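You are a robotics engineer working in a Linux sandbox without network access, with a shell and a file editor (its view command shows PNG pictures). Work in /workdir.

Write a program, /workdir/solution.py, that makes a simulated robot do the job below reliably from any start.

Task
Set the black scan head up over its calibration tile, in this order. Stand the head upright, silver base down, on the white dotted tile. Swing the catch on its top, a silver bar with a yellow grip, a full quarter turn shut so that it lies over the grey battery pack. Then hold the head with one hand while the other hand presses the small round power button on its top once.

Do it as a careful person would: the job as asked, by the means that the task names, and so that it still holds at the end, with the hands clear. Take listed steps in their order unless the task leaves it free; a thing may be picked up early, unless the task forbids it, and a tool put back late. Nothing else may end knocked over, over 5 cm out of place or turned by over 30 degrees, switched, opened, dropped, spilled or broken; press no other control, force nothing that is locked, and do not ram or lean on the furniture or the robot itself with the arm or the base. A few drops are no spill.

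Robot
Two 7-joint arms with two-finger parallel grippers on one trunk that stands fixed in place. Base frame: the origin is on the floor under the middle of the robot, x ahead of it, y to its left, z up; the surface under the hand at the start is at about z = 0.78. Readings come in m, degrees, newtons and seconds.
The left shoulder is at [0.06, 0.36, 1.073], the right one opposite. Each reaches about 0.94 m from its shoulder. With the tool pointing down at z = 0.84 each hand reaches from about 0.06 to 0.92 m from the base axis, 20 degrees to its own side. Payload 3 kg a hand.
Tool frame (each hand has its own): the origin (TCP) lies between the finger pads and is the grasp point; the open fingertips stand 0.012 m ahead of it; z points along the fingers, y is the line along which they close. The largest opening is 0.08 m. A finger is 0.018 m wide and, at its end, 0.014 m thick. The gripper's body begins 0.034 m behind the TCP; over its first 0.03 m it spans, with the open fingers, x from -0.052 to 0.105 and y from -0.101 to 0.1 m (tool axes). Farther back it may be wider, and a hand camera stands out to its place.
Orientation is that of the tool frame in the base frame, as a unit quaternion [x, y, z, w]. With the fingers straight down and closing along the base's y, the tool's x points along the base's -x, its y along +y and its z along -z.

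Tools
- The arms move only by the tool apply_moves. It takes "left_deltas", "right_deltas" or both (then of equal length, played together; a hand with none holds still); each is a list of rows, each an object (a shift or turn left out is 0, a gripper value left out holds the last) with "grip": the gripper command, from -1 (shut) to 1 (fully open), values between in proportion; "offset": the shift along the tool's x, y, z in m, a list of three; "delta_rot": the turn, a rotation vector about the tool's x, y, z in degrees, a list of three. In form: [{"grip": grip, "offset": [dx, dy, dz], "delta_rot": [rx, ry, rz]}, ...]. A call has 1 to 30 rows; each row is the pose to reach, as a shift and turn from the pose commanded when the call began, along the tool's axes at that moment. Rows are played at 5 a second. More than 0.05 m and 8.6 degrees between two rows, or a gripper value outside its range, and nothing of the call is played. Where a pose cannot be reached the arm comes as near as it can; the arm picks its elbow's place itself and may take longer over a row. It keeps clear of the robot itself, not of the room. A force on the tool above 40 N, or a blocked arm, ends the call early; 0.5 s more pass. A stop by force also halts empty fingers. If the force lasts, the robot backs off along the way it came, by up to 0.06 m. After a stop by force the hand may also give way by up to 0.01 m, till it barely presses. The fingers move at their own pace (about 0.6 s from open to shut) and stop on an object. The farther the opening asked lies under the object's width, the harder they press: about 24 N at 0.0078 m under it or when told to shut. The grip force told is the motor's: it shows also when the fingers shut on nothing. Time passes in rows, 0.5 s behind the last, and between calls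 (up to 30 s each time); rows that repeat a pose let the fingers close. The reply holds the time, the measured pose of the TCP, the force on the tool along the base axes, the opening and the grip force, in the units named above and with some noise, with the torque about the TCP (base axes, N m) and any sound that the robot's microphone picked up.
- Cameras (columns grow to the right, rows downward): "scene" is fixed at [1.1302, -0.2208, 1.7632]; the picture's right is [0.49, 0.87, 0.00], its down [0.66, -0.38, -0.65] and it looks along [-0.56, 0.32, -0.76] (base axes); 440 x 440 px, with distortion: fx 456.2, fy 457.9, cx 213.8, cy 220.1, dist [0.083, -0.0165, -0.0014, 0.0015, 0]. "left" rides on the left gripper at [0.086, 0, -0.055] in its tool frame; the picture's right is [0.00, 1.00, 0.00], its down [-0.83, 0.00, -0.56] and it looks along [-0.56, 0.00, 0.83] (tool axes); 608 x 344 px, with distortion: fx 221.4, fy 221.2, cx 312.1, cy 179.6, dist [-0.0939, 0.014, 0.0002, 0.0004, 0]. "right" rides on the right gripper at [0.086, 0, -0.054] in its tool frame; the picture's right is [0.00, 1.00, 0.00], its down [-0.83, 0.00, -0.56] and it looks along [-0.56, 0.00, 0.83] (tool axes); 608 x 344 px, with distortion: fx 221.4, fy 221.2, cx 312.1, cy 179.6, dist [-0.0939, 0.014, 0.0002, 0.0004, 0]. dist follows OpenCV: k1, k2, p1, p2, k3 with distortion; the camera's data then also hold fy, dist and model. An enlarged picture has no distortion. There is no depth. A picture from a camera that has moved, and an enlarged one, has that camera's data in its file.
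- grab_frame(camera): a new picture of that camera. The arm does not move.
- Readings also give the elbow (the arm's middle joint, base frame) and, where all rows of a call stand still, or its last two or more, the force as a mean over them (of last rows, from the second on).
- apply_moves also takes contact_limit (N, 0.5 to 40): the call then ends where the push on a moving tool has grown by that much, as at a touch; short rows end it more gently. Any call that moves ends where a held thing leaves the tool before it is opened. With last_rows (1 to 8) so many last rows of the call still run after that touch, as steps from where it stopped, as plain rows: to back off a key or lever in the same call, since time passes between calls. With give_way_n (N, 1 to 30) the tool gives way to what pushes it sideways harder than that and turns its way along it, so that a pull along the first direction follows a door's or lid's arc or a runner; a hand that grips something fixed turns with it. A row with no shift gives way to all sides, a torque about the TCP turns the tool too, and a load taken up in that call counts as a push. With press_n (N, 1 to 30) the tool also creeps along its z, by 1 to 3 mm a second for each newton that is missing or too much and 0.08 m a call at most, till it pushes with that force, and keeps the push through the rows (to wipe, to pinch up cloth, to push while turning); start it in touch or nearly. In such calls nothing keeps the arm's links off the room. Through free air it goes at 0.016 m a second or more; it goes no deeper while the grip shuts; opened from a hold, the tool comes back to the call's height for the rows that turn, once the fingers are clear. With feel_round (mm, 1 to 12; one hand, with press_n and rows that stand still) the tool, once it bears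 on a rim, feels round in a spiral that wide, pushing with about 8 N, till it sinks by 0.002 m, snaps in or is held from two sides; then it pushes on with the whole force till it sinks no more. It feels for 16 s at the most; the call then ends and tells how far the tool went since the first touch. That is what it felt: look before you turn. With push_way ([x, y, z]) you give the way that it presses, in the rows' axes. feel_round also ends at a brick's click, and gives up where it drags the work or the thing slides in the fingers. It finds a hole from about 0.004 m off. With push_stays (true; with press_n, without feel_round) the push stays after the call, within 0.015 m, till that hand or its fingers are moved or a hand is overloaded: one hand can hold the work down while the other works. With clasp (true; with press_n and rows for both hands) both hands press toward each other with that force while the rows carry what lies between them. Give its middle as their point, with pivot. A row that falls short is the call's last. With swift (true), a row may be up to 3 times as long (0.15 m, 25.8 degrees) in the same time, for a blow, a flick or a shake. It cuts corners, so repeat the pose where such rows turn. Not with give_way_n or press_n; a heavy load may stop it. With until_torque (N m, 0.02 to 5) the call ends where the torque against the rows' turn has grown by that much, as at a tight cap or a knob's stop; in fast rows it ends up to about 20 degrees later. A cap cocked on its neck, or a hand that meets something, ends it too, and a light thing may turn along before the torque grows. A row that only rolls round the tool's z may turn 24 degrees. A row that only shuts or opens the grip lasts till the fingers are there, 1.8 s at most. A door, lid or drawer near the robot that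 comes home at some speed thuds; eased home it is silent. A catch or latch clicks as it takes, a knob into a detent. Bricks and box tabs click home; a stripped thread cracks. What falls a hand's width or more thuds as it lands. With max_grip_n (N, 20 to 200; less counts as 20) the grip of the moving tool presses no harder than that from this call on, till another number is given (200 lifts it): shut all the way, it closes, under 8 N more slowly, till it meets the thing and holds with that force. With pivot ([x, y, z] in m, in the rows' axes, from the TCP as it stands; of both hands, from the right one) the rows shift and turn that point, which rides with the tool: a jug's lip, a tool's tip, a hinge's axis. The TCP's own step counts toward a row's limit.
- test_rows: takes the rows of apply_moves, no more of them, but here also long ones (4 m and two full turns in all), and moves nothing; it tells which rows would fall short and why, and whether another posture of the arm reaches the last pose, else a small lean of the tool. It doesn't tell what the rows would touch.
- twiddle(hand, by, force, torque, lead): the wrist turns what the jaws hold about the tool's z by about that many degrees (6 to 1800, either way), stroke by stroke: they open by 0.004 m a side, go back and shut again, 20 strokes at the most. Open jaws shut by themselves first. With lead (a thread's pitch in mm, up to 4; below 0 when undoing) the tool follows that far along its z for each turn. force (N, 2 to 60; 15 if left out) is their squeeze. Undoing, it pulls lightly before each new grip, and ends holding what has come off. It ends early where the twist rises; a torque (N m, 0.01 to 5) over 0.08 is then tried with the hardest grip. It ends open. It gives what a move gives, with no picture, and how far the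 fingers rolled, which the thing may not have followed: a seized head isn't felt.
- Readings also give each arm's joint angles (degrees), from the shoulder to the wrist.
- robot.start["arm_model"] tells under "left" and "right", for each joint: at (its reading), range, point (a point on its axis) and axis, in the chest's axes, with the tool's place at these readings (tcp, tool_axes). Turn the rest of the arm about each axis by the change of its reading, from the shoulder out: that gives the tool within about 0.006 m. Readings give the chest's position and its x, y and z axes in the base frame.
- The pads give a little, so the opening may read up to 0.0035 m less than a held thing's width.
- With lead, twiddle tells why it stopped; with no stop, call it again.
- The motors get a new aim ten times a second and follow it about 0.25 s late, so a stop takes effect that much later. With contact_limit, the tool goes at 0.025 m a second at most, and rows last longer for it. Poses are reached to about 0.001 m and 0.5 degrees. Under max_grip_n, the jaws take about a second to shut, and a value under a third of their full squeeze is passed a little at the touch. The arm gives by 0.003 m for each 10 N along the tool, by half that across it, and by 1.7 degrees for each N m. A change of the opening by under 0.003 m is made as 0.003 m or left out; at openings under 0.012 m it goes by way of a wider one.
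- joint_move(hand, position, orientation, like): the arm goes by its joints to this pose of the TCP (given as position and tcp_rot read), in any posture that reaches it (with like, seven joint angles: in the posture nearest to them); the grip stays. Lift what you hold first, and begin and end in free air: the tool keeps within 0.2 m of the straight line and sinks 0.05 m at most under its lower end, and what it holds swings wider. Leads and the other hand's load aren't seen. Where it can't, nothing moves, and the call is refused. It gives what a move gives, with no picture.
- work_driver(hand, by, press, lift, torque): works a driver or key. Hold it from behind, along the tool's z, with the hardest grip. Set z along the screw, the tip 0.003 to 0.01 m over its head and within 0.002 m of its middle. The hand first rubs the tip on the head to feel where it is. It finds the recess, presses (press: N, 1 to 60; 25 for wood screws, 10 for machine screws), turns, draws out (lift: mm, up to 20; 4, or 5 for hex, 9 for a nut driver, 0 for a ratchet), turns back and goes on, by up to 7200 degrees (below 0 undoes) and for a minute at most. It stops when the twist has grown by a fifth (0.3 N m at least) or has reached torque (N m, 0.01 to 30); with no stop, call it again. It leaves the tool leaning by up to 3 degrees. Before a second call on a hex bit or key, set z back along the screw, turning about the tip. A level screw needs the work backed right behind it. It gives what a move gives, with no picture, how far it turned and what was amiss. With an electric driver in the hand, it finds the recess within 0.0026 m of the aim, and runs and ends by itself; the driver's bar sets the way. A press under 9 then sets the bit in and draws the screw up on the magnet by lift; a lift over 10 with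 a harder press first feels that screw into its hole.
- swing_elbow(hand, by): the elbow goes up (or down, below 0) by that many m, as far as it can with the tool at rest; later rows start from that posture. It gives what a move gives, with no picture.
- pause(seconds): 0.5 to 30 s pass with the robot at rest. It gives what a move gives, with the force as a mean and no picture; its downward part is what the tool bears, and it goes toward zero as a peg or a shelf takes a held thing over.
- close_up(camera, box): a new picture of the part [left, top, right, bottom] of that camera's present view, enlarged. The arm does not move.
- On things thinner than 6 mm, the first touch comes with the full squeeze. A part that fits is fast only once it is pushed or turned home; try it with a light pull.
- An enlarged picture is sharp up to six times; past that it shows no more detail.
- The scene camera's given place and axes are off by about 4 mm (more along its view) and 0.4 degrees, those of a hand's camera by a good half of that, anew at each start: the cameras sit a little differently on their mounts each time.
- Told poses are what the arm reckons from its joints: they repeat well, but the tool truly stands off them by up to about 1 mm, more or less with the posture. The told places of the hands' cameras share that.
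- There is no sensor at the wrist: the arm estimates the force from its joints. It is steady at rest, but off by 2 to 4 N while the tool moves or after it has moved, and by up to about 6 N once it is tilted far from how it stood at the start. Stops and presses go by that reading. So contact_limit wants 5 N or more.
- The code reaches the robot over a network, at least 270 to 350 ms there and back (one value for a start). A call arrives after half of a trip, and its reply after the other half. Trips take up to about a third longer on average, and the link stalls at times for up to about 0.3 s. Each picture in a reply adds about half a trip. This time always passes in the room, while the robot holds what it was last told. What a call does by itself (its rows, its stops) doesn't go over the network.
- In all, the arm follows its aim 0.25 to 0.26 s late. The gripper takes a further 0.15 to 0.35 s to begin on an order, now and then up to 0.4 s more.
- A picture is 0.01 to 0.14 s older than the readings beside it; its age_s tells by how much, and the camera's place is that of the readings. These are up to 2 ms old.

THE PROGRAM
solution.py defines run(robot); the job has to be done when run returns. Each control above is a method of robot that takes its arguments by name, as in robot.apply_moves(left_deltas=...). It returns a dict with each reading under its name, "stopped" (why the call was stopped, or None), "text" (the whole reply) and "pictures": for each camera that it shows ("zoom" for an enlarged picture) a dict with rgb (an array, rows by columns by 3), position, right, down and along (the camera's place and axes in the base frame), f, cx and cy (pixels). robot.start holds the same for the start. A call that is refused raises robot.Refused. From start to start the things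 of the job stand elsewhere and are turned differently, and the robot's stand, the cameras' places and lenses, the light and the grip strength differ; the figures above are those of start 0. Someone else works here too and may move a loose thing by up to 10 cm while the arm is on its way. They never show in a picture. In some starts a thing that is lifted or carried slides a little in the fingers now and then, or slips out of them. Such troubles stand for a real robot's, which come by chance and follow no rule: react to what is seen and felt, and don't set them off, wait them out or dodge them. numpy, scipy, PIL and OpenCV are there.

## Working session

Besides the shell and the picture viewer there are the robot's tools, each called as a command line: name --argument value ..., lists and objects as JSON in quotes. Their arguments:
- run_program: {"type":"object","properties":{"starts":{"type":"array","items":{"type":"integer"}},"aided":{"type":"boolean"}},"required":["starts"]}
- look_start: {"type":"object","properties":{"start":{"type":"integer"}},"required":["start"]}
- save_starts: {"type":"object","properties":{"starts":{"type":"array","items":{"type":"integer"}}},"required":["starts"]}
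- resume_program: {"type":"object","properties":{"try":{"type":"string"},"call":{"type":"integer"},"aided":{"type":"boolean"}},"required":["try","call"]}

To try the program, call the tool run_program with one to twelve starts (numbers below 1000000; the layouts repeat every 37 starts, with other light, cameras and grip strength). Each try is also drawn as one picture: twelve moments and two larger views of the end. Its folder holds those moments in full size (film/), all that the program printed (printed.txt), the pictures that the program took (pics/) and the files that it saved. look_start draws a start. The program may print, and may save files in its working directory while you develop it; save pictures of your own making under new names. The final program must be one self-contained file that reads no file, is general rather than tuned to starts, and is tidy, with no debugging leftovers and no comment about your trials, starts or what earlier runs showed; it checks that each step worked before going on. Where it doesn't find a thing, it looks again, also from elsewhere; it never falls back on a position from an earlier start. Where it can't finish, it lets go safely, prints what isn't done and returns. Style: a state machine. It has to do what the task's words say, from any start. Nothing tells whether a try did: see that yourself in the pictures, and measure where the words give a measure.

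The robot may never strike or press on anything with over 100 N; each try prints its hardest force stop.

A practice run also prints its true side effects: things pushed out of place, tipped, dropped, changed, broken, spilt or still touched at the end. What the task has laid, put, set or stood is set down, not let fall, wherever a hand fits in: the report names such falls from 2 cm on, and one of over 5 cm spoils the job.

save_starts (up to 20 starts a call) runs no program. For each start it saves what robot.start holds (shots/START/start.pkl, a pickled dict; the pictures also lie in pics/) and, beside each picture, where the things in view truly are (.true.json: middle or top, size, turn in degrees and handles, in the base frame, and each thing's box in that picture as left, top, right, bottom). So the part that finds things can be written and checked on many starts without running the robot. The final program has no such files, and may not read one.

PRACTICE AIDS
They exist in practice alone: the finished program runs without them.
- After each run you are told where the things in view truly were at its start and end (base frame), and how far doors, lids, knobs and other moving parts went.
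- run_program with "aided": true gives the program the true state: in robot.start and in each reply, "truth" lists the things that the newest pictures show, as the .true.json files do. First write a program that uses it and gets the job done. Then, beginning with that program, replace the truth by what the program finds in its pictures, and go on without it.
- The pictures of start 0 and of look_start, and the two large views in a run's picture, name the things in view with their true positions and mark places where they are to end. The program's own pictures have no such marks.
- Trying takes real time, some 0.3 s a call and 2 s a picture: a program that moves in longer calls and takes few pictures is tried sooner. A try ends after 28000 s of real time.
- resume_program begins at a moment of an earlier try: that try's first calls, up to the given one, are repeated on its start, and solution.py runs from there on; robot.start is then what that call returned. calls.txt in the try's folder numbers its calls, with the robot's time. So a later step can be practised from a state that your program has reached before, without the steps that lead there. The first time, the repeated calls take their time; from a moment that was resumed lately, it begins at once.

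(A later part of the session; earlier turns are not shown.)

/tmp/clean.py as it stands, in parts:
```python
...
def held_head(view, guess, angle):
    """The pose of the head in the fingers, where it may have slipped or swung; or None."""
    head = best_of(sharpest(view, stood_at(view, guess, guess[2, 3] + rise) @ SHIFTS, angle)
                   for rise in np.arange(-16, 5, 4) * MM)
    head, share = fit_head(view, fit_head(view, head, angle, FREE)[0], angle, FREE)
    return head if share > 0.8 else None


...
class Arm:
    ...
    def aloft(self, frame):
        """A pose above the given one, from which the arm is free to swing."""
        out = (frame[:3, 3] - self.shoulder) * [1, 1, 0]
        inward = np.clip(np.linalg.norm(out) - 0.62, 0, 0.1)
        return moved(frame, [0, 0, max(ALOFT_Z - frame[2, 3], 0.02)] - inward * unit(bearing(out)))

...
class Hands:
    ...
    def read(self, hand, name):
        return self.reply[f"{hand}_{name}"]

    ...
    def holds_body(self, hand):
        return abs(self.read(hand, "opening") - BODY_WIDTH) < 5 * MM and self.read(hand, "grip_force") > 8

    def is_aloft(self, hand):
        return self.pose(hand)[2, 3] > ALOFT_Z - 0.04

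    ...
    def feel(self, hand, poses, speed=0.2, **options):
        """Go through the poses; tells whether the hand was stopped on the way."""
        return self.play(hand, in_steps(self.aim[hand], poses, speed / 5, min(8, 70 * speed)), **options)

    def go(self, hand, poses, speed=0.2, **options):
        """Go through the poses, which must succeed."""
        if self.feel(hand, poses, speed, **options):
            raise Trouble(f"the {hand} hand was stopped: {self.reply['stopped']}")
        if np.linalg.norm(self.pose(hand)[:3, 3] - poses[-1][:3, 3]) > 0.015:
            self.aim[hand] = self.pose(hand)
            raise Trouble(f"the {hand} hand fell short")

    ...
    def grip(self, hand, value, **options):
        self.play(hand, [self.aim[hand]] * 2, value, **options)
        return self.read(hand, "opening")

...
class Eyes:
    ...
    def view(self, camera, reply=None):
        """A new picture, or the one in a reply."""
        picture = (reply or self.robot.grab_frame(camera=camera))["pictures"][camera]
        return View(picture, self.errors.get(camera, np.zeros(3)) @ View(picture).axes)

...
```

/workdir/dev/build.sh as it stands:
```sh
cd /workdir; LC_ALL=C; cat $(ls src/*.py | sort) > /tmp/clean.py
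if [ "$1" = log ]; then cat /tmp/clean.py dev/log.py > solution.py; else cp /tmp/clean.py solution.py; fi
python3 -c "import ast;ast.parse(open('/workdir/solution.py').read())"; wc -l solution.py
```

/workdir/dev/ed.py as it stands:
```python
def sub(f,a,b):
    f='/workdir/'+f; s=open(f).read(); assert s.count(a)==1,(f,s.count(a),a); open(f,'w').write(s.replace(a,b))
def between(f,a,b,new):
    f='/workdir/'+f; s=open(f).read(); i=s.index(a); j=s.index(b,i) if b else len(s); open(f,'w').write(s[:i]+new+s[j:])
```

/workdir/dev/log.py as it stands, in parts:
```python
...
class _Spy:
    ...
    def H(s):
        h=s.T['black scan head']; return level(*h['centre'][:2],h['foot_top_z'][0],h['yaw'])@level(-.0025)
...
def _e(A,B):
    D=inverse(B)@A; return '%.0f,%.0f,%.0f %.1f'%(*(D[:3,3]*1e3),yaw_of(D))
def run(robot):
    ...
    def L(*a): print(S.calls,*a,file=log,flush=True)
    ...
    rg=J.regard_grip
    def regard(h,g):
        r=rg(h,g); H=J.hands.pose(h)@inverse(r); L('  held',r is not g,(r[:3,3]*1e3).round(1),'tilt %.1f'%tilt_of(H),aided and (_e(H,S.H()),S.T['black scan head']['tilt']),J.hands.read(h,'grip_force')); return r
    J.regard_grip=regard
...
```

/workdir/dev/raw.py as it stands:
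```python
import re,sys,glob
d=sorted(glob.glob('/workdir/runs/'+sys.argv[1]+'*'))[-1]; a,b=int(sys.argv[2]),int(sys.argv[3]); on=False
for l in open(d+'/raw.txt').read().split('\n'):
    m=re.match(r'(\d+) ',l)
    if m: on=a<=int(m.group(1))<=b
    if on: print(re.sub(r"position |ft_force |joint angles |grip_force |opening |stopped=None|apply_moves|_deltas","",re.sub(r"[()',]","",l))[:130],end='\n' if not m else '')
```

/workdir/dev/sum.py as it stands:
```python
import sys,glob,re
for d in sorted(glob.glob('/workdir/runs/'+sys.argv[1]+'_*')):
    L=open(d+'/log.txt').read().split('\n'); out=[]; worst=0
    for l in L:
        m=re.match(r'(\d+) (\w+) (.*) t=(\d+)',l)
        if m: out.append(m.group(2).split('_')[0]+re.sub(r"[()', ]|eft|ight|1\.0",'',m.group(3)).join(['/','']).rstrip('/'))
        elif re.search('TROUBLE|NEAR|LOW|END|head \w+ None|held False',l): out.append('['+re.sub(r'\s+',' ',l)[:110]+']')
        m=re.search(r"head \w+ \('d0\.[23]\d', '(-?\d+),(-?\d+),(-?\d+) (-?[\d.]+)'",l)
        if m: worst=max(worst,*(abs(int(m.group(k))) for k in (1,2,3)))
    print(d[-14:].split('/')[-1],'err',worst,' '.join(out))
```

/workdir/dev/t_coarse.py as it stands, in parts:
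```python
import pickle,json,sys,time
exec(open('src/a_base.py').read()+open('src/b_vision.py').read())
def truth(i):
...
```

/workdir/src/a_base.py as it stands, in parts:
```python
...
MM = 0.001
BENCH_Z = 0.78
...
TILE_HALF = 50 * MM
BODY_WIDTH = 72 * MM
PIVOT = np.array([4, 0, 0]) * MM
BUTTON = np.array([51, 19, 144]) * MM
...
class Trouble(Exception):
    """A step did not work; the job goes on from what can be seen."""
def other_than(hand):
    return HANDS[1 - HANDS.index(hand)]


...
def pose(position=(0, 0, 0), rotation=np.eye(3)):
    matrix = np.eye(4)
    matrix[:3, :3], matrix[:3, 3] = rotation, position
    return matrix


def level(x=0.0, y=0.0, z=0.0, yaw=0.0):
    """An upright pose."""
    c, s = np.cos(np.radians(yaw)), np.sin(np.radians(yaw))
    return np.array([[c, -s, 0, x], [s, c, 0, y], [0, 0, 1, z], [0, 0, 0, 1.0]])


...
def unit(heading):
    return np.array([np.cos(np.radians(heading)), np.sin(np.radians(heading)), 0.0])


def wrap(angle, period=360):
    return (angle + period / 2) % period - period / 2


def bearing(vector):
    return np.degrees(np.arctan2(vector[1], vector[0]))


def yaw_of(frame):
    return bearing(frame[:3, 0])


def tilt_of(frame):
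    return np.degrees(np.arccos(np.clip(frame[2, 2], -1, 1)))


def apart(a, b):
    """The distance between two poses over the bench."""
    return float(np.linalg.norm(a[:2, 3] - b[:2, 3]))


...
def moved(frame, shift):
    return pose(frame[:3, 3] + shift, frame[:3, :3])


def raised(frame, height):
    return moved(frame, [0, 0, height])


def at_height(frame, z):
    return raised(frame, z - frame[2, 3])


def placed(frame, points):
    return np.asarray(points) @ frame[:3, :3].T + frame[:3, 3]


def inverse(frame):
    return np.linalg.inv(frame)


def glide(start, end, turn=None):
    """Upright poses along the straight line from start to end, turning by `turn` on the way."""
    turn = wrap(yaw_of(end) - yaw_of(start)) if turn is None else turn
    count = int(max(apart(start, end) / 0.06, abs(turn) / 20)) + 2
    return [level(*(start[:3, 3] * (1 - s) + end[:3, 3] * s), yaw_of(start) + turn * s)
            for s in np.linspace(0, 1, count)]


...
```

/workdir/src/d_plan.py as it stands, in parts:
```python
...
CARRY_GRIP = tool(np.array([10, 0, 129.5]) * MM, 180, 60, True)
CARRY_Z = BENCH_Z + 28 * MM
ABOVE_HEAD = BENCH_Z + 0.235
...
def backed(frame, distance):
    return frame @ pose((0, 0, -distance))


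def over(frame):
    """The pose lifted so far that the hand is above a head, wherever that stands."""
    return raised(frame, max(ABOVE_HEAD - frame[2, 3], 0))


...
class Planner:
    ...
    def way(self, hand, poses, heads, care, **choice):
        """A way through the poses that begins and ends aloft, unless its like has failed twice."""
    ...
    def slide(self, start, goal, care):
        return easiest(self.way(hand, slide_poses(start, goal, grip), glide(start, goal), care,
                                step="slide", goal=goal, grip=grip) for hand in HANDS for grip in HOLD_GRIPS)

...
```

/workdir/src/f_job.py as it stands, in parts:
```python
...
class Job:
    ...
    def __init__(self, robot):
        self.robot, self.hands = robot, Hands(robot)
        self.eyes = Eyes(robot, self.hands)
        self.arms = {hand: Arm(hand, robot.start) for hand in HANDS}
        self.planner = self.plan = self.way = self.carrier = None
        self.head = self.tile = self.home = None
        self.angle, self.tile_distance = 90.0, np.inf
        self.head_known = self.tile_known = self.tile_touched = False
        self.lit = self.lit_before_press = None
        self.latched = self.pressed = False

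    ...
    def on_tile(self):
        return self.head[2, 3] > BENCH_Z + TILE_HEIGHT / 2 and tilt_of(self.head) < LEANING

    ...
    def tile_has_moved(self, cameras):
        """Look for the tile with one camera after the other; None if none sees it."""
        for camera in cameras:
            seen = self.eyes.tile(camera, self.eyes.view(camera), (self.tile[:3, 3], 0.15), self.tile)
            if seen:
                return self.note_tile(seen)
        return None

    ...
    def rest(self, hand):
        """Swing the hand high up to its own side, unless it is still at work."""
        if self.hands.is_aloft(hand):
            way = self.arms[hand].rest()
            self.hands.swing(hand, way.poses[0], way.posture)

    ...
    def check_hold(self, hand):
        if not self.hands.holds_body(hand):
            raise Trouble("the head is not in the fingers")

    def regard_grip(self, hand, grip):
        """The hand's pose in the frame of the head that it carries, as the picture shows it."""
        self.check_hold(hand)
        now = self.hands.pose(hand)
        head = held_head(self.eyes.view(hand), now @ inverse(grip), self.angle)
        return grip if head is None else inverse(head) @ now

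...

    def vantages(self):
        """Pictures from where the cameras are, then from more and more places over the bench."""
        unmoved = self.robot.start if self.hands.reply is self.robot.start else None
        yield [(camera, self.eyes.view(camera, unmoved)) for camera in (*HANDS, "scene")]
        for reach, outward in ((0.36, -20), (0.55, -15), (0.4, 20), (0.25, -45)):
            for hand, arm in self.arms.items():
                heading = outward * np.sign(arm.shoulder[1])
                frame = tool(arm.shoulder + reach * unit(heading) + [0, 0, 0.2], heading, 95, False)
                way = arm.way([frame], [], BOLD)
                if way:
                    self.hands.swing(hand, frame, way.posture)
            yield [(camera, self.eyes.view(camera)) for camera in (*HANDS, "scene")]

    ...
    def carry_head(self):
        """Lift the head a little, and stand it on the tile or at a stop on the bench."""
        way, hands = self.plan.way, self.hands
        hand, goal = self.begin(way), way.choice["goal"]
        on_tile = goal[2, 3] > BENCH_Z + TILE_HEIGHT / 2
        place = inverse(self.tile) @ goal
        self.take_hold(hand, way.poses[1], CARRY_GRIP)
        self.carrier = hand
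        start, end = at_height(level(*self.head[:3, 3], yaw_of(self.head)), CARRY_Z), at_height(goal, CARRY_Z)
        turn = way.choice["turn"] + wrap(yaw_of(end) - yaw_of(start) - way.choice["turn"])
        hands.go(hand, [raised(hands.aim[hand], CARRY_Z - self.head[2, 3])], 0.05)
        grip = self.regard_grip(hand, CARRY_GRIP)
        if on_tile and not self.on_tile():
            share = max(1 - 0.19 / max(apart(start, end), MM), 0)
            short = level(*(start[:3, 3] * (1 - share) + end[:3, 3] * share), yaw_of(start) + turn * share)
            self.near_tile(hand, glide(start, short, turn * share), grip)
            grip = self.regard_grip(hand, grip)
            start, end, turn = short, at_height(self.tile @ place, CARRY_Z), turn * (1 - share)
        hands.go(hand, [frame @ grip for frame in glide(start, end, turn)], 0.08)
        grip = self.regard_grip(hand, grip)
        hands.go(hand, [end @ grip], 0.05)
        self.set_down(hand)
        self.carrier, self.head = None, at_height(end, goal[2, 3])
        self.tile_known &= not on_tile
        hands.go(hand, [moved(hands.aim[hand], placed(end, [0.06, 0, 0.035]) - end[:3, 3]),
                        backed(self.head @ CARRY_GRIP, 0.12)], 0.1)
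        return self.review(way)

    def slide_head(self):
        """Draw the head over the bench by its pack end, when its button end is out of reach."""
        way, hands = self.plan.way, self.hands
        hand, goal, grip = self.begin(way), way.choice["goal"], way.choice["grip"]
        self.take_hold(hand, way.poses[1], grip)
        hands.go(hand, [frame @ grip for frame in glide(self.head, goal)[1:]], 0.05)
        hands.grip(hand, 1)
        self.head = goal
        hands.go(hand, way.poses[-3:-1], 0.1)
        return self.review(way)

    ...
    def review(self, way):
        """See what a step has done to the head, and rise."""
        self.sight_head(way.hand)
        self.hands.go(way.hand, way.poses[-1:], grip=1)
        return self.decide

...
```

```bash
cd /workdir; cp -r src /tmp/src_before_hang; python3 - <<'E'
exec(open('dev/ed.py').read())
sub('src/a_base.py','''BODY_WIDTH = 72 * MM
''','''FOOT_HALF = 30 * MM
BODY_WIDTH = 72 * MM
''')
sub('src/a_base.py','''def glide(start''','''def righted(head):
    """The pose of a leaning head once it is turned upright about the lowest point of its foot."""
    edge, upright = FOOT_HALF * unit(bearing(-head[2, :3])), level(yaw=yaw_of(head))
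    return moved(upright, placed(head, edge) - placed(upright, edge))


def glide(start''')
sub('src/d_plan.py','''CARRY_Z = BENCH_Z''','''HIGHEST_GRIP = 142 * MM
CARRY_Z = BENCH_Z''')
sub('src/f_job.py','''self.planner = self.plan = self.way = self.carrier = None''','''self.planner = self.plan = self.way = self.carrier = self.grip = None''')
between('src/f_job.py','    def regard_grip(','    def vantages(','''    def regard_grip(self, hand):
        """See how the carried head hangs in the fingers. Gives the hand's pose in the frame of the righted head."""
        self.check_hold(hand)
        now = self.hands.pose(hand)
        head = held_head(self.eyes.view(hand), now @ inverse(self.grip), self.angle)
        if head is not None:
            self.grip = inverse(head) @ now
        return inverse(righted(now @ inverse(self.grip))) @ now

    def convey(self, hand, heads):
        """Carry the head through the poses as it hangs; to right it in the air would make it slide."""
        hanging = self.regard_grip(hand)
        if self.grip[2, 3] > HIGHEST_GRIP:
            raise Trouble("the head is sliding out of the fingers")
        self.hands.go(hand, [head @ hanging for head in heads[1:]], 0.08)

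    def near_tile(self, hand, heads):
        """Carry the head through the poses to short of the tile, and back out of its way if it has been moved."""
        self.convey(hand, heads)
        shifted = self.tile_has_moved([hand, other_than(hand), "scene"])
        if shifted is None:
            self.rest(other_than(hand))
            shifted = self.tile_has_moved(["scene", other_than(hand)])
        if shifted:
            self.plan, back, hanging = None, heads[::-1], self.regard_grip(hand)
            while len(back) > 1 and apart(back[-2], self.tile) > 0.14:
                back.pop()
            self.hands.go(hand, [head @ hanging for head in back], 0.08)
            raise Trouble("the tile has been moved")

    def lower(self, hand):
        """Go down until the carried head's weight is borne from below."""
        hands = self.hands
        hands.feel(hand, [at_height(hands.aim[hand], BENCH_Z + CARRY_GRIP[2, 3] - 0.006)], 0.02, contact_limit=10)
        hands.feel(hand, [raised(hands.aim[hand], -0.002)], 0.02)

    def set_down(self, hand):
        """Lower the carried head, right it on the edge that lands first, and open the fingers."""
        self.lower(hand)
        self.regard_grip(hand)
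        head = self.hands.aim[hand] @ inverse(self.grip)
        if tilt_of(head) > 2.5:
            self.hands.feel(hand, [righted(head) @ self.grip], 0.03)
            self.lower(hand)
        self.hands.grip(hand, 1)

    def draw_out(self, hand, aside=0.0):
        """Draw the carrier's open fingers out from under the catch, and rise if nothing hangs on them."""
        hands = self.hands
        axes = level(yaw=yaw_of(hands.aim[hand] @ inverse(CARRY_GRIP)))
        for _ in range(3):
            hands.feel(hand, [moved(hands.aim[hand], placed(axes, [0.03, -aside, 0]))], contact_limit=7)
            low = hands.aim[hand]
            if not hands.feel(hand, [moved(low, placed(axes, [0.03, 0, 0.06]))], contact_limit=7):
                self.carrier = None
                return
            hands.feel(hand, [low], 0.05)
        raise Trouble(f"the {hand} hand is caught on the head")

    def let_go(self, hand):
        """Put down what the hand holds, and take the hand up and away."""
        hands = self.hands
        if hands.aim[hand][2, 3] < ABOVE_HEAD - 0.02:
            if hand == self.carrier and hands.holds_body(hand):
                self.set_down(hand)
                self.draw_out(hand)
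            elif hand == self.carrier:
                hands.grip(hand, 1)
                self.draw_out(hand, 0.008)
            else:
                if hands.read(hand, "opening") > 0.003:
                    hands.grip(hand, 1)
                back = -hands.aim[hand][:3, 2] * [1, 1, 0]
                back *= 0.06 / max(np.linalg.norm(back), 0.5)
                hands.feel(hand, [moved(hands.aim[hand], back + [0, 0, 0.035])], 0.08)
            hands.feel(hand, [over(hands.aim[hand])], 0.08)
        self.carrier = None
        if not hands.is_aloft(hand):
            hands.feel(hand, [self.arms[hand].aloft(hands.aim[hand])], grip=1)

''')
between('src/f_job.py','        self.carrier = hand\n','    def slide_head(','''        self.carrier, self.grip = hand, CARRY_GRIP
        start, end = at_height(level(*self.head[:3, 3], yaw_of(self.head)), CARRY_Z), at_height(goal, CARRY_Z)
        turn = way.choice["turn"] + wrap(yaw_of(end) - yaw_of(start) - way.choice["turn"])
        hands.go(hand, [raised(hands.aim[hand], CARRY_Z - self.head[2, 3])], 0.05)
        if on_tile and not self.on_tile():
            share = max(1 - 0.19 / max(apart(start, end), MM), 0)
            short = level(*(start[:3, 3] * (1 - share) + end[:3, 3] * share), yaw_of(start) + turn * share)
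            self.near_tile(hand, glide(start, short, turn * share))
            start, end, turn = short, at_height(self.tile @ place, CARRY_Z), turn * (1 - share)
        self.convey(hand, glide(start, end, turn))
        hands.go(hand, [end @ self.regard_grip(hand)], 0.05)
        self.head = at_height(end, goal[2, 3])
        self.tile_known &= not on_tile
        self.set_down(hand)
        self.draw_out(hand)
        hands.go(hand, [backed(self.head @ CARRY_GRIP, 0.12)], 0.1)
        return self.review(way)

''')
sub('dev/log.py','''    def regard(h,g):
        r=rg(h,g); H=J.hands.pose(h)@inverse(r); L('  held',r is not g,(r[:3,3]*1e3).round(1),'tilt %.1f'%tilt_of(H),aided and (_e(H,S.H()),S.T['black scan head']['tilt']),J.hands.read(h,'grip_force')); return r''','''    def regard(h):
        g=J.grip; r=rg(h); H=J.hands.pose(h)@inverse(J.grip); L('  held',J.grip is not g,(J.grip[:3,3]*1e3).round(1),'tilt %.1f'%tilt_of(H),aided and (_e(H@pose((0,0,.088))@pose((0,0,0),H[:3,:3].T@level(yaw=yaw_of(H))[:3,:3])@pose((0,0,-.088)),S.H()),S.T['black scan head']['tilt']),J.hands.read(h,'grip_force')); return r''')
E
sh dev/build.sh log
```

```text
1694 solution.py
```

run_program --starts '[72,41,55,58]' --aided true

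```text
start 72: the program ran to its end; ended at 123 s after 68 calls; force stops 0; side effects: none; picture: runs/027_start72/film.png
truly, at the start (base frame, m): black scan head middle [0.464, -0.069, 0.868], turned -55.0 degrees; calibration tile middle [0.646, -0.014, 0.788], turned -98.0 degrees; pack catch lever middle [0.455, -0.077, 0.964], turned to 90.0 degrees (shut 0.0, open 90.0); scan head power button middle [0.507, -0.097, 0.923], slid to -0.0 (shut 0.0, open 0.002); battery pack middle [0.442, -0.037, 0.939], turned -55.0 degrees
truly, at the end (base frame, m): black scan head middle [0.649, -0.019, 0.884], turned -80.0 degrees; calibration tile middle [0.646, -0.014, 0.788], turned -98.0 degrees; pack catch lever middle [0.647, -0.008, 0.98], turned to 0.0 degrees (shut 0.0, open 90.0); scan head power button middle [0.676, -0.063, 0.939], slid to -0.0 (shut 0.0, open 0.002); battery pack middle [0.643, 0.019, 0.955], turned -80.0 degrees
truly, parts that move: pack catch lever turns from 0 (shut) to 90 (open) degrees: 90 at the start, -0 to 90 on the way, 0 at the end; scan head power button slides from 0 (shut) to 2 (open) mm: -0 at the start, -0 to 1.4 on the way, -0 at the end
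Done: the head stands on the tile
Done: the catch is shut
Done: the power button was pressed
Done: the tile is in its place

start 41: the program ran to its end; ended at 213 s after 113 calls; force stops 0; side effects: none; picture: runs/027_start41/film.png
truly, at the start (base frame, m): black scan head middle [0.769, -0.042, 0.868], turned -14.0 degrees; calibration tile middle [0.882, 0.156, 0.788], turned -65.0 degrees; pack catch lever middle [0.768, -0.055, 0.964], turned to 90.0 degrees (shut 0.0, open 90.0); scan head power button middle [0.821, -0.036, 0.923], slid to -0.0 (shut 0.0, open 0.002)
truly, at the end (base frame, m): black scan head middle [0.881, 0.154, 0.884], turned -72.0 degrees; calibration tile middle [0.879, 0.156, 0.788], turned -73.0 degrees; pack catch lever middle [0.878, 0.164, 0.98], turned to 0.0 degrees (shut 0.0, open 90.0); scan head power button middle [0.914, 0.114, 0.939], slid to -0.0 (shut 0.0, open 0.002); battery pack middle [0.87, 0.19, 0.955], turned -72.0 degrees
truly, parts that move: pack catch lever turns from 0 (shut) to 90 (open) degrees: 90 at the start, -0 to 90 on the way, 0 at the end; scan head power button slides from 0 (shut) to 2 (open) mm: -0 at the start, -0 to 1.5 on the way, -0 at the end
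Done: the head stands on the tile
Done: the catch is shut
Done: the power button was pressed
Done: the tile is in its place

start 55: the program ran to its end; ended at 171 s after 98 calls; force stops 0; side effects: none; picture: runs/027_start55/film.png
truly, at the start (base frame, m): black scan head middle [0.529, -0.209, 0.868], turned -111.0 degrees; calibration tile middle [0.74, 0.193, 0.788], turned -153.0 degrees; pack catch lever middle [0.517, -0.206, 0.964], turned to 90.0 degrees (shut 0.0, open 90.0); scan head power button middle [0.53, -0.261, 0.923], slid to -0.0 (shut 0.0, open 0.002); battery pack middle [0.543, -0.173, 0.939], turned -111.0 degrees
truly, at the end (base frame, m): black scan head middle [0.719, 0.169, 0.884], turned -91.0 degrees; calibration tile middle [0.721, 0.172, 0.788], turned -153.0 degrees; pack catch lever middle [0.72, 0.18, 0.98], turned to 0.0 degrees (shut 0.0, open 90.0); scan head power button middle [0.737, 0.12, 0.939], slid to -0.0 (shut 0.0, open 0.002); battery pack middle [0.72, 0.207, 0.955], turned -91.0 degrees; red thread cap middle [0.73, 0.359, 0.796], turned -83.0 degrees; welded bracket middle [0.725, 0.4, 0.815], turned -83.0 degrees
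truly, parts that move: pack catch lever turns from 0 (shut) to 90 (open) degrees: 90 at the start, -0 to 90 on the way, 0 at the end; scan head power button slides from 0 (shut) to 2 (open) mm: -0 at the start, -0 to 1.5 on the way, -0 at the end; reset button slides from 0 (shut) to 4 (open) mm: -0 at the start, -0 to -0 on the way, -0 at the end; emergency stop button slides from 0 (shut) to 8 (open) mm: 0 at the start, 0 to 0 on the way, 0 at the end; hatch down button slides from 0 (shut) to 4 (open) mm: -0 at the start, -0 to -0 on the way, -0 at the end; hatch up button slides from 0 (shut) to 4 (open) mm: -0 at the start, -0 to -0 on the way, -0 at the end; air supply valve turns from 0 (shut) to 90 (open) degrees: 90 at the start, 90 to 90 on the way, 90 at the end; near clamp lever turns from 0 (shut) to 90 (open) degrees: 0 at the start, 0 to 0 on the way, 0 at the end
Done: the head stands on the tile
Done: the catch is shut
Done: the power button was pressed
Done: the tile is in its place

start 58: the program ran to its end; ended at 180 s after 99 calls; force stops 0; side effects: none; picture: runs/027_start58/film.png
truly, at the start (base frame, m): black scan head middle [0.529, -0.017, 0.868], turned -59.0 degrees; calibration tile middle [0.883, 0.013, 0.788], turned -64.0 degrees; pack catch lever middle [0.519, -0.024, 0.964], turned to 90.0 degrees (shut 0.0, open 90.0); scan head power button middle [0.57, -0.049, 0.923], slid to -0.0 (shut 0.0, open 0.002); battery pack middle [0.509, 0.016, 0.939], turned -59.0 degrees
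truly, at the end (base frame, m): black scan head middle [0.887, 0.011, 0.884], turned -79.0 degrees; calibration tile middle [0.884, 0.015, 0.788], turned -81.0 degrees; pack catch lever middle [0.885, 0.022, 0.98], turned to 0.0 degrees (shut 0.0, open 90.0); scan head power button middle [0.915, -0.033, 0.939], slid to -0.0 (shut 0.0, open 0.002); battery pack middle [0.88, 0.048, 0.955], turned -79.0 degrees
truly, parts that move: pack catch lever turns from 0 (shut) to 90 (open) degrees: 90 at the start, -0 to 90 on the way, 0 at the end; scan head power button slides from 0 (shut) to 2 (open) mm: -0 at the start, -0 to 1.5 on the way, -0 at the end; emergency stop button slides from 0 (shut) to 8 (open) mm: 0 at the start, 0 to 0 on the way, 0 at the end; reset button slides from 0 (shut) to 4 (open) mm: -0 at the start, -0 to -0 on the way, -0 at the end
Done: the head stands on the tile
Done: the catch is shut
Done: the power button was pressed
Done: the tile is in its place
```

```bash
cd /workdir; python3 dev/sum.py 027 2>/dev/null; grep -h held runs/027_start72/log.txt; echo; grep -h held runs/027_start41/log.txt; echo; grep -h held runs/027_start55/log.txt; python3 dev/raw.py 027_start72 13 32
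```

```text
027_start41 err 3 survey slide/r drag/l carry/r shut press push survey recover [113 END head-tile -0,1,16 1.0 tile-home -0,-3,-0 -8.2 real 311]
027_start55 err 1 survey drag/l drag/l carry/r shut press recover [98 END head-tile 2,-0,16 62.0 tile-home 26,11,-0 0.1 real 253]
027_start58 err 1 survey drag/l carry/r shut press push survey recover [99 END head-tile 2,2,16 2.0 tile-home -1,0,-0 -17.3 real 255]
027_start72 err 1 survey carry/r shut press recover [68 END head-tile 2,3,16 18.0 tile-home -1,-2,-0 -0.2 real 189]
15   held True [ 11.2  -0.  132.7] tilt 4.8 ('0,-1,7 -0.0', 6) 19.7
19   held True [ 10.6  -0.4 132.2] tilt 4.8 ('0,-1,7 -0.0', 6) 19.8
21   held True [ 10.7   0.3 132.1] tilt 5.8 ('1,-1,8 -0.3', 6) 19.7
25   held True [ 10.5   0.2 132.2] tilt 5.2 ('1,-0,8 0.0', 5) 20.0

45   held True [ 11.5   0.3 133.5] tilt 6.2 ('0,-1,9 -0.2', 7) 21.2
48   held True [ 11.6   0.3 132.2] tilt 6.5 ('-1,-1,9 -0.0', 7) 21.2
50   held True [ 11.3  -0.2 132.7] tilt 7.6 ('0,-1,10 0.5', 8) 20.7
54   held True [ 11.2  -0.  132.4] tilt 7.4 ('1,-1,9 0.5', 7) 21.2

44   held True [ 10.5  -1.4 129.9] tilt 4.2 ('1,0,6 -0.3', 4) 23.1
49   held True [ 10.5  -1.9 130.6] tilt 5.4 ('1,1,8 0.0', 6) 22.8
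51   held True [ 10.3  -1.2 132.2] tilt 5.7 ('1,0,8 0.5', 6) 22.9
55   held True [ 10.5  -1.2 131.7] tilt 6.2 ('1,0,9 -0.3', 6) 23.0
13  {right: 2}     [[0.4687 -0.0764 0.9098] [-0.3 -0.5 2.6] 0.0739 20.2 [-9.1 11.6 36.6 133.9 32.6 46.1 57.3]]
14  {right: 3}     [[0.4686 -0.0767 0.9378] [-1.0 0.7 -17.6] 0.0739 19.7 [-9.5 7.4 36.7 133.5 33.4 50.3 58.2]]
16  {right: 1}     [[0.4639 -0.0682 0.9436] [0.4 -0.4 -16.3] 0.0739 19.8 [-9.0 6.6 37.3 133.5 34.0 50.5 59.0]]
20  {right: 12}     [[0.6486 -0.015 0.9422] [0.3 0.0 -16.2] 0.0739 19.7 [1.6 31.3 26.9 102.0 22.4 44.4 88.5]]
22  {right: 1}     [[0.6496 -0.013 0.9433] [0.7 -0.1 -15.1] 0.0739 19.8 [1.8 31.5 26.8 101.6 22.3 44.5 88.7]]
23  {right: 11 contact_limit: 10} stopped=stopped in row 6 right hand: the force on the tool changed by as much as was asked; the     [[0.6496 -0.0128 0.9332] [0.7 -0.7 -13.3] 0.0739 20.1 [2.0 32.6 26.7 101.4 22.5 44.1 88.1]]
24  {right: 1}     [[0.6492 -0.0132 0.9331] [-0.4 -0.4 -9.4] 0.0739 20.0 [1.9 32.4 26.8 101.8 22.8 43.6 88.1]]
26  {right: 3}     [[0.6492 -0.025 0.9291] [1.6 1.8 -10.8] 0.0739 20.2 [-2.5 32.8 29.6 103.7 28.2 42.6 81.5]]
27  {right: 7 contact_limit: 10} stopped=stopped in row 3 right hand: the force on the tool changed by as much as was asked; the c    [[0.65 -0.0264 0.9285] [1.2 0.3 -11.7] 0.0739 20.3 [-2.7 33.0 29.7 103.5 28.5 43.0 81.2]]
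28  {right: 1}     [[0.6497 -0.0264 0.9285] [1.6 -0.2 -7.5] 0.0739 20.1 [-2.7 32.9 29.7 103.6 28.5 42.9 81.1]]
29  {right: 2}     [[0.6494 -0.0263 0.9292] [0.7 -0.2 1.6] 0.08 0.0 [-2.5 32.8 29.5 103.6 28.4 42.9 81.3]]
30  {right: 1 contact_limit: 7}     [[0.6547 -0.0546 0.9266] [1.0 0.9 1.3] 0.08 0.0 [-4.8 32.0 29.1 104.9 28.9 43.7 78.4]]
31  {right: 2 contact_limit: 7}     [[0.6595 -0.0841 0.9866] [-0.3 -0.6 0.7] 0.08 0.0 [-7.9 25.4 28.8 104.5 29.6 51.3 79.0]]
32  {right: 3}     [[0.6583 -0.0822 1.0296] [1.3 -1.0 0.0] 0.08 0.1 [-5.5 21.3 27.0 102.4 24.4 55.1 86.0]]
```

run_program --starts '[60,61,62,63,64,65,66,67,68,69,70,73]' --aided true

```text
start 60: the program ran to its end; ended at 239 s after 133 calls; force stops 0; side effects: none; picture: runs/028_start60/film.png
truly, at the start (base frame, m): black scan head middle [0.634, -0.022, 0.868], turned -7.0 degrees; calibration tile middle [0.865, -0.002, 0.788], turned 130.0 degrees; pack catch lever middle [0.634, -0.035, 0.964], turned to 90.0 degrees (shut 0.0, open 90.0); scan head power button middle [0.685, -0.009, 0.923], slid to -0.0 (shut 0.0, open 0.002); battery pack middle [0.597, -0.017, 0.939], turned -7.0 degrees
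truly, at the end (base frame, m): black scan head middle [0.864, -0.009, 0.884], turned -67.0 degrees; calibration tile middle [0.865, -0.006, 0.788], turned 110.0 degrees; pack catch lever middle [0.86, 0.001, 0.98], turned to 0.0 degrees (shut 0.0, open 90.0); scan head power button middle [0.9, -0.047, 0.939], slid to -0.0 (shut 0.0, open 0.002); battery pack middle [0.849, 0.026, 0.955], turned -67.0 degrees
truly, parts that move: pack catch lever turns from 0 (shut) to 90 (open) degrees: 90 at the start, -0 to 90 on the way, 0 at the end; scan head power button slides from 0 (shut) to 2 (open) mm: -0 at the start, -0 to 1.5 on the way, -0 at the end; emergency stop button slides from 0 (shut) to 8 (open) mm: 0 at the start, 0 to 0 on the way, 0 at the end; reset button slides from 0 (shut) to 4 (open) mm: -0 at the start, -0 to -0 on the way, -0 at the end; hatch down button slides from 0 (shut) to 4 (open) mm: -0 at the start, -0 to -0 on the way, -0 at the end
carry_head: the right hand was stopped: stopped in row 3 (right hand): the held thing left the tool; the commanded pose is now the measured one
Done: the head stands on the tile
Done: the catch is shut
Done: the power button was pressed
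Done: the tile is in its place

start 61: the program ran to its end; ended at 159 s after 92 calls; force stops 0; side effects: none; picture: runs/028_start61/film.png
truly, at the start (base frame, m): black scan head middle [0.545, 0.027, 0.868], turned -72.0 degrees; calibration tile middle [0.815, 0.161, 0.788], turned -89.0 degrees; pack catch lever middle [0.533, 0.022, 0.964], turned to 90.0 degrees (shut 0.0, open 90.0); scan head power button middle [0.578, -0.013, 0.923], slid to -0.0 (shut 0.0, open 0.002); battery pack middle [0.533, 0.064, 0.939], turned -72.0 degrees
truly, at the end (base frame, m): black scan head middle [0.792, 0.167, 0.884], turned 76.0 degrees; calibration tile middle [0.79, 0.165, 0.788], turned -89.0 degrees; pack catch lever middle [0.789, 0.156, 0.98], turned to 0.0 degrees (shut 0.0, open 90.0); scan head power button middle [0.785, 0.218, 0.939], slid to -0.0 (shut 0.0, open 0.002); battery pack middle [0.782, 0.13, 0.955], turned 76.0 degrees
truly, parts that move: pack catch lever turns from 0 (shut) to 90 (open) degrees: 90 at the start, -0 to 90 on the way, 0 at the end; scan head power button slides from 0 (shut) to 2 (open) mm: -0 at the start, -0 to 1.4 on the way, -0 at the end
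Done: the head stands on the tile
Done: the catch is shut
Done: the power button was pressed
Done: the tile is in its place

start 62: the program ran to its end; ended at 142 s after 83 calls; force stops 0; side effects: none; picture: runs/028_start62/film.png
truly, at the start (base frame, m): black scan head middle [0.723, -0.11, 0.868], turned -147.0 degrees; calibration tile middle [0.803, 0.168, 0.788], turned -88.0 degrees; pack catch lever middle [0.715, -0.1, 0.964], turned to 90.0 degrees (shut 0.0, open 90.0); scan head power button middle [0.693, -0.152, 0.923], slid to -0.0 (shut 0.0, open 0.002); battery pack middle [0.755, -0.089, 0.939], turned -147.0 degrees
truly, at the end (base frame, m): black scan head middle [0.775, 0.157, 0.884], turned -103.0 degrees; calibration tile middle [0.776, 0.163, 0.788], turned -88.0 degrees; pack catch lever middle [0.777, 0.168, 0.98], turned to 0.0 degrees (shut 0.0, open 90.0); scan head power button middle [0.782, 0.105, 0.939], slid to -0.0 (shut 0.0, open 0.002); battery pack middle [0.783, 0.194, 0.955], turned -103.0 degrees
truly, parts that move: pack catch lever turns from 0 (shut) to 90 (open) degrees: 90 at the start, -0 to 90 on the way, 0 at the end; scan head power button slides from 0 (shut) to 2 (open) mm: -0 at the start, -0 to 1.5 on the way, -0 at the end
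Done: the head stands on the tile
Done: the catch is shut
Done: the power button was pressed
Done: the tile is in its place

start 63: the program ran to its end; ended at 237 s after 124 calls; force stops 0; side effects: none; picture: runs/028_start63/film.png
truly, at the start (base frame, m): black scan head middle [0.657, -0.037, 0.868], turned 159.0 degrees; calibration tile middle [0.882, 0.219, 0.788], turned 111.0 degrees; pack catch lever middle [0.66, -0.025, 0.964], turned to 90.0 degrees (shut 0.0, open 90.0); scan head power button middle [0.605, -0.038, 0.923], slid to -0.0 (shut 0.0, open 0.002); battery pack middle [0.693, -0.051, 0.939], turned 159.0 degrees
truly, at the end (base frame, m): black scan head middle [0.882, 0.222, 0.884], turned 123.0 degrees; calibration tile middle [0.882, 0.217, 0.788], turned 121.0 degrees; pack catch lever middle [0.887, 0.212, 0.98], turned to 0.0 degrees (shut 0.0, open 90.0); scan head power button middle [0.839, 0.252, 0.939], slid to -0.0 (shut 0.0, open 0.002); battery pack middle [0.902, 0.19, 0.955], turned 123.0 degrees
truly, parts that move: pack catch lever turns from 0 (shut) to 90 (open) degrees: 90 at the start, -0 to 90 on the way, 0 at the end; scan head power button slides from 0 (shut) to 2 (open) mm: -0 at the start, -0 to 1.3 on the way, -0 at the end
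Done: the head stands on the tile
Done: the catch is shut
Done: the power button was pressed
Done: the tile is in its place

start 64: the program ran to its end; ended at 159 s after 89 calls; force stops 0; side effects: none; picture: runs/028_start64/film.png
truly, at the start (base frame, m): black scan head middle [0.791, -0.151, 0.868], turned 44.0 degrees; calibration tile middle [0.767, 0.209, 0.788], turned 168.0 degrees; pack catch lever middle [0.801, -0.159, 0.964], turned to 90.0 degrees (shut 0.0, open 90.0); scan head power button middle [0.813, -0.104, 0.923], slid to -0.0 (shut 0.0, open 0.002)
truly, at the end (base frame, m): black scan head middle [0.773, 0.211, 0.884], turned 79.0 degrees; calibration tile middle [0.767, 0.209, 0.788], turned 168.0 degrees; pack catch lever middle [0.771, 0.2, 0.98], turned to 0.0 degrees (shut 0.0, open 90.0); scan head power button middle [0.764, 0.262, 0.939], slid to -0.0 (shut 0.0, open 0.002); battery pack middle [0.765, 0.173, 0.955], turned 79.0 degrees
truly, parts that move: pack catch lever turns from 0 (shut) to 90 (open) degrees: 90 at the start, -0 to 90 on the way, 0 at the end; scan head power button slides from 0 (shut) to 2 (open) mm: -0 at the start, -0 to 1.5 on the way, -0 at the end; near clamp arm turns from 0 (shut) to 55 (open) degrees: -0.3 at the start, -0.3 to -0.3 on the way, -0.3 at the end
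Done: the head stands on the tile
Done: the catch is shut
Done: the power button was pressed
Done: the tile is in its place

start 65: the program ran to its end; ended at 135 s after 77 calls; force stops 0; side effects: none; picture: runs/028_start65/film.png
truly, at the start (base frame, m): black scan head middle [0.577, -0.022, 0.868], turned 134.0 degrees; calibration tile middle [0.783, 0.185, 0.788], turned -156.0 degrees; pack catch lever middle [0.585, -0.012, 0.964], turned to 90.0 degrees (shut 0.0, open 90.0); scan head power button middle [0.53, 0.0, 0.923], slid to -0.0 (shut 0.0, open 0.002); battery pack middle [0.603, -0.049, 0.939], turned 134.0 degrees
truly, at the end (base frame, m): black scan head middle [0.756, 0.171, 0.884], turned -111.0 degrees; calibration tile middle [0.757, 0.176, 0.788], turned -156.0 degrees; pack catch lever middle [0.76, 0.182, 0.98], turned to 0.0 degrees (shut 0.0, open 90.0); scan head power button middle [0.757, 0.119, 0.939], slid to -0.0 (shut 0.0, open 0.002); battery pack middle [0.77, 0.207, 0.955], turned -111.0 degrees
truly, parts that move: pack catch lever turns from 0 (shut) to 90 (open) degrees: 90 at the start, -0 to 90 on the way, 0 at the end; scan head power button slides from 0 (shut) to 2 (open) mm: -0 at the start, -0 to 1.5 on the way, -0 at the end
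Done: the head stands on the tile
Done: the catch is shut
Done: the power button was pressed
Done: the tile is in its place

start 66: the program ran to its end; ended at 251 s after 144 calls; force stops 0; side effects: none; picture: runs/028_start66/film.png
truly, at the start (base frame, m): black scan head middle [0.383, -0.115, 0.868], turned -142.0 degrees; calibration tile middle [0.921, 0.211, 0.788], turned 47.0 degrees; pack catch lever middle [0.374, -0.106, 0.964], turned to 90.0 degrees (shut 0.0, open 90.0); scan head power button middle [0.357, -0.16, 0.923], slid to -0.0 (shut 0.0, open 0.002); battery pack middle [0.413, -0.092, 0.939], turned -142.0 degrees; near clamp arm middle [0.94, -0.533, 1.13], turned to -0.3 degrees (shut 0.0, open 55.0)
truly, at the end (base frame, m): black scan head middle [0.914, 0.199, 0.884], turned 62.0 degrees; calibration tile middle [0.91, 0.197, 0.788], turned 61.0 degrees; pack catch lever middle [0.908, 0.19, 0.98], turned to 0.0 degrees (shut 0.0, open 90.0); scan head power button middle [0.92, 0.251, 0.939], slid to -0.0 (shut 0.0, open 0.002); battery pack middle [0.895, 0.166, 0.955], turned 62.0 degrees
truly, parts that move: pack catch lever turns from 0 (shut) to 90 (open) degrees: 90 at the start, -0 to 90 on the way, 0 at the end; scan head power button slides from 0 (shut) to 2 (open) mm: -0 at the start, -0 to 1.5 on the way, -0 at the end; near clamp arm turns from 0 (shut) to 55 (open) degrees: -0.3 at the start, -0.3 to -0.3 on the way, -0.3 at the end; parts scale tare button slides from 0 (shut) to 2 (open) mm: -0 at the start, -0 to -0 on the way, -0 at the end; reset button slides from 0 (shut) to 4 (open) mm: -0 at the start, -0 to -0 on the way, -0 at the end; hatch down button slides from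 0 (shut) to 4 (open) mm: -0 at the start, -0 to -0 on the way, -0 at the end
carry_head: the left arm cannot go that way: left hand would fall short: row 13, 14, 15, 16, 17, 18 (row 13: joint 2, 7 at its end (1 is at the shoulder); short by 0.011 m and 67.0 degrees; another posture of the arm reaches the last pose)
carry_head: the left arm cannot go that way: left hand would fall short: row 13, 14, 15, 16, 17, 18 (row 13: joint 2, 7 at its end (1 is at the shoulder); short by 0.011 m and 67.0 degrees; another posture of the arm reaches the last pose)
Done: the head stands on the tile
Done: the catch is shut
Done: the power button was pressed
Done: the tile is in its place

start 67: the program ran to its end; ended at 197 s after 99 calls; force stops 0; side effects: none; picture: runs/028_start67/film.png
truly, at the start (base frame, m): black scan head middle [0.689, -0.082, 0.868], turned -50.0 degrees; calibration tile middle [0.839, 0.296, 0.788], turned 49.0 degrees; pack catch lever middle [0.681, -0.091, 0.964], turned to 90.0 degrees (shut 0.0, open 90.0); scan head power button middle [0.735, -0.107, 0.923], slid to -0.0 (shut 0.0, open 0.002); battery pack middle [0.665, -0.053, 0.939], turned -50.0 degrees
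truly, at the end (base frame, m): black scan head middle [0.838, 0.295, 0.884], turned -51.0 degrees; calibration tile middle [0.837, 0.294, 0.788], turned 39.0 degrees; pack catch lever middle [0.831, 0.303, 0.98], turned to 0.0 degrees (shut 0.0, open 90.0); scan head power button middle [0.883, 0.269, 0.939], slid to -0.0 (shut 0.0, open 0.002); battery pack middle [0.814, 0.324, 0.955], turned -51.0 degrees
truly, parts that move: pack catch lever turns from 0 (shut) to 90 (open) degrees: 90 at the start, -0 to 90 on the way, 0 at the end; scan head power button slides from 0 (shut) to 2 (open) mm: -0 at the start, -0 to 1.5 on the way, -0 at the end
Done: the head stands on the tile
Done: the catch is shut
Done: the power button was pressed
Done: the tile is in its place

start 68: the program ran to its end; ended at 302 s after 178 calls; force stops 0; side effects: none; picture: runs/028_start68/film.png
truly, at the start (base frame, m): black scan head middle [0.435, 0.24, 0.868], turned -47.0 degrees; calibration tile middle [0.691, 0.525, 0.788], turned 170.0 degrees; pack catch lever middle [0.427, 0.231, 0.964], turned to 90.0 degrees (shut 0.0, open 90.0); scan head power button middle [0.482, 0.218, 0.923], slid to -0.0 (shut 0.0, open 0.002); battery pack middle [0.409, 0.268, 0.939], turned -47.0 degrees
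truly, at the end (base frame, m): black scan head middle [0.698, 0.523, 0.884], turned -27.0 degrees; calibration tile middle [0.694, 0.522, 0.788], turned 150.0 degrees; pack catch lever middle [0.688, 0.528, 0.98], turned to 0.0 degrees (shut 0.0, open 90.0); scan head power button middle [0.75, 0.518, 0.939], slid to -0.0 (shut 0.0, open 0.002); battery pack middle [0.664, 0.54, 0.955], turned -28.0 degrees; marker pen middle [0.75, 0.2, 0.789], turned -168.0 degrees
truly, parts that move: pack catch lever turns from 0 (shut) to 90 (open) degrees: 90 at the start, -0 to 90 on the way, 0 at the end; scan head power button slides from 0 (shut) to 2 (open) mm: -0 at the start, -0 to 1.5 on the way, -0 at the end; emergency stop button slides from 0 (shut) to 8 (open) mm: 0 at the start, 0 to 0 on the way, 0 at the end
carry_head: the head is not in the fingers
carry_head: the left hand was stopped: stopped in row 3 (left hand): the held thing left the tool; the commanded pose is now the measured one
Done: the head stands on the tile
Done: the catch is shut
Done: the power button was pressed
Done: the tile is in its place

start 69: the program ran to its end; ended at 281 s after 154 calls; force stops 0; side effects: none; picture: runs/028_start69/film.png
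truly, at the start (base frame, m): black scan head middle [0.523, -0.023, 0.868], turned -51.0 degrees; calibration tile middle [0.94, 0.18, 0.788], turned 147.0 degrees; pack catch lever middle [0.515, -0.033, 0.964], turned to 90.0 degrees (shut 0.0, open 90.0); scan head power button middle [0.569, -0.049, 0.923], slid to -0.0 (shut 0.0, open 0.002); battery pack middle [0.499, 0.006, 0.939], turned -51.0 degrees
truly, at the end (base frame, m): black scan head middle [0.934, 0.174, 0.884], turned 73.0 degrees; calibration tile middle [0.935, 0.173, 0.788], turned 163.0 degrees; pack catch lever middle [0.931, 0.164, 0.98], turned to 0.0 degrees (shut 0.0, open 90.0); scan head power button middle [0.93, 0.226, 0.939], slid to -0.0 (shut 0.0, open 0.002); battery pack middle [0.923, 0.138, 0.955], turned 73.0 degrees
truly, parts that move: pack catch lever turns from 0 (shut) to 90 (open) degrees: 90 at the start, -0 to 90 on the way, 0 at the end; scan head power button slides from 0 (shut) to 2 (open) mm: -0 at the start, -0 to 1.5 on the way, -0 at the end; emergency stop button slides from 0 (shut) to 8 (open) mm: 0 at the start, 0 to 0 on the way, 0 at the end; reset button slides from 0 (shut) to 4 (open) mm: -0 at the start, -0 to -0 on the way, -0 at the end
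Done: the head stands on the tile
Done: the catch is shut
Done: the power button was pressed
Done: the tile is in its place

start 70: the program ran to its end; ended at 179 s after 102 calls; force stops 0; side effects: none; picture: runs/028_start70/film.png
truly, at the start (base frame, m): black scan head middle [0.754, -0.086, 0.868], turned -151.0 degrees; calibration tile middle [0.85, 0.065, 0.788], turned 54.0 degrees; pack catch lever middle [0.747, -0.076, 0.964], turned to 90.0 degrees (shut 0.0, open 90.0); scan head power button middle [0.721, -0.126, 0.923], slid to -0.0 (shut 0.0, open 0.002); battery pack middle [0.787, -0.068, 0.939], turned -151.0 degrees
truly, at the end (base frame, m): black scan head middle [0.844, 0.063, 0.884], turned -115.0 degrees; calibration tile middle [0.848, 0.065, 0.788], turned 65.0 degrees; pack catch lever middle [0.849, 0.073, 0.98], turned to 0.0 degrees (shut 0.0, open 90.0); scan head power button middle [0.841, 0.011, 0.939], slid to -0.0 (shut 0.0, open 0.002); battery pack middle [0.86, 0.098, 0.955], turned -115.0 degrees
truly, parts that move: pack catch lever turns from 0 (shut) to 90 (open) degrees: 90 at the start, -0 to 90 on the way, 0 at the end; scan head power button slides from 0 (shut) to 2 (open) mm: -0 at the start, -0 to 1.4 on the way, -0 at the end; emergency stop button slides from 0 (shut) to 8 (open) mm: 0 at the start, 0 to 0 on the way, 0 at the end
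Done: the head stands on the tile
Done: the catch is shut
Done: the power button was pressed
Done: the tile is in its place

start 73: the program ran to its end; ended at 177 s after 95 calls; force stops 0; side effects: none; picture: runs/028_start73/film.png
truly, at the start (base frame, m): black scan head middle [0.6, 0.034, 0.868], turned 18.0 degrees; calibration tile middle [0.848, -0.112, 0.788], turned -152.0 degrees; pack catch lever middle [0.605, 0.022, 0.964], turned to 90.0 degrees (shut 0.0, open 90.0); scan head power button middle [0.64, 0.067, 0.923], slid to -0.0 (shut 0.0, open 0.002); battery pack middle [0.564, 0.022, 0.939], turned 18.0 degrees
truly, at the end (base frame, m): black scan head middle [0.844, -0.11, 0.884], turned 98.0 degrees; calibration tile middle [0.847, -0.113, 0.788], turned -172.0 degrees; pack catch lever middle [0.845, -0.121, 0.98], turned to 0.1 degrees (shut 0.0, open 90.0); scan head power button middle [0.818, -0.065, 0.939], slid to -0.0 (shut 0.0, open 0.002); battery pack middle [0.849, -0.148, 0.955], turned 98.0 degrees; wire brush middle [0.647, -0.371, 0.8], turned 139.0 degrees; marker pen middle [0.742, -0.318, 0.789], turned 147.0 degrees
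truly, parts that move: pack catch lever turns from 0 (shut) to 90 (open) degrees: 90 at the start, 0.1 to 90 on the way, 0.1 at the end; scan head power button slides from 0 (shut) to 2 (open) mm: -0 at the start, -0 to 1.4 on the way, -0 at the end; emergency stop button slides from 0 (shut) to 8 (open) mm: 0 at the start, 0 to 0 on the way, 0 at the end
Done: the head stands on the tile
Done: the catch is shut
Done: the power button was pressed
Done: the tile is in its place
```

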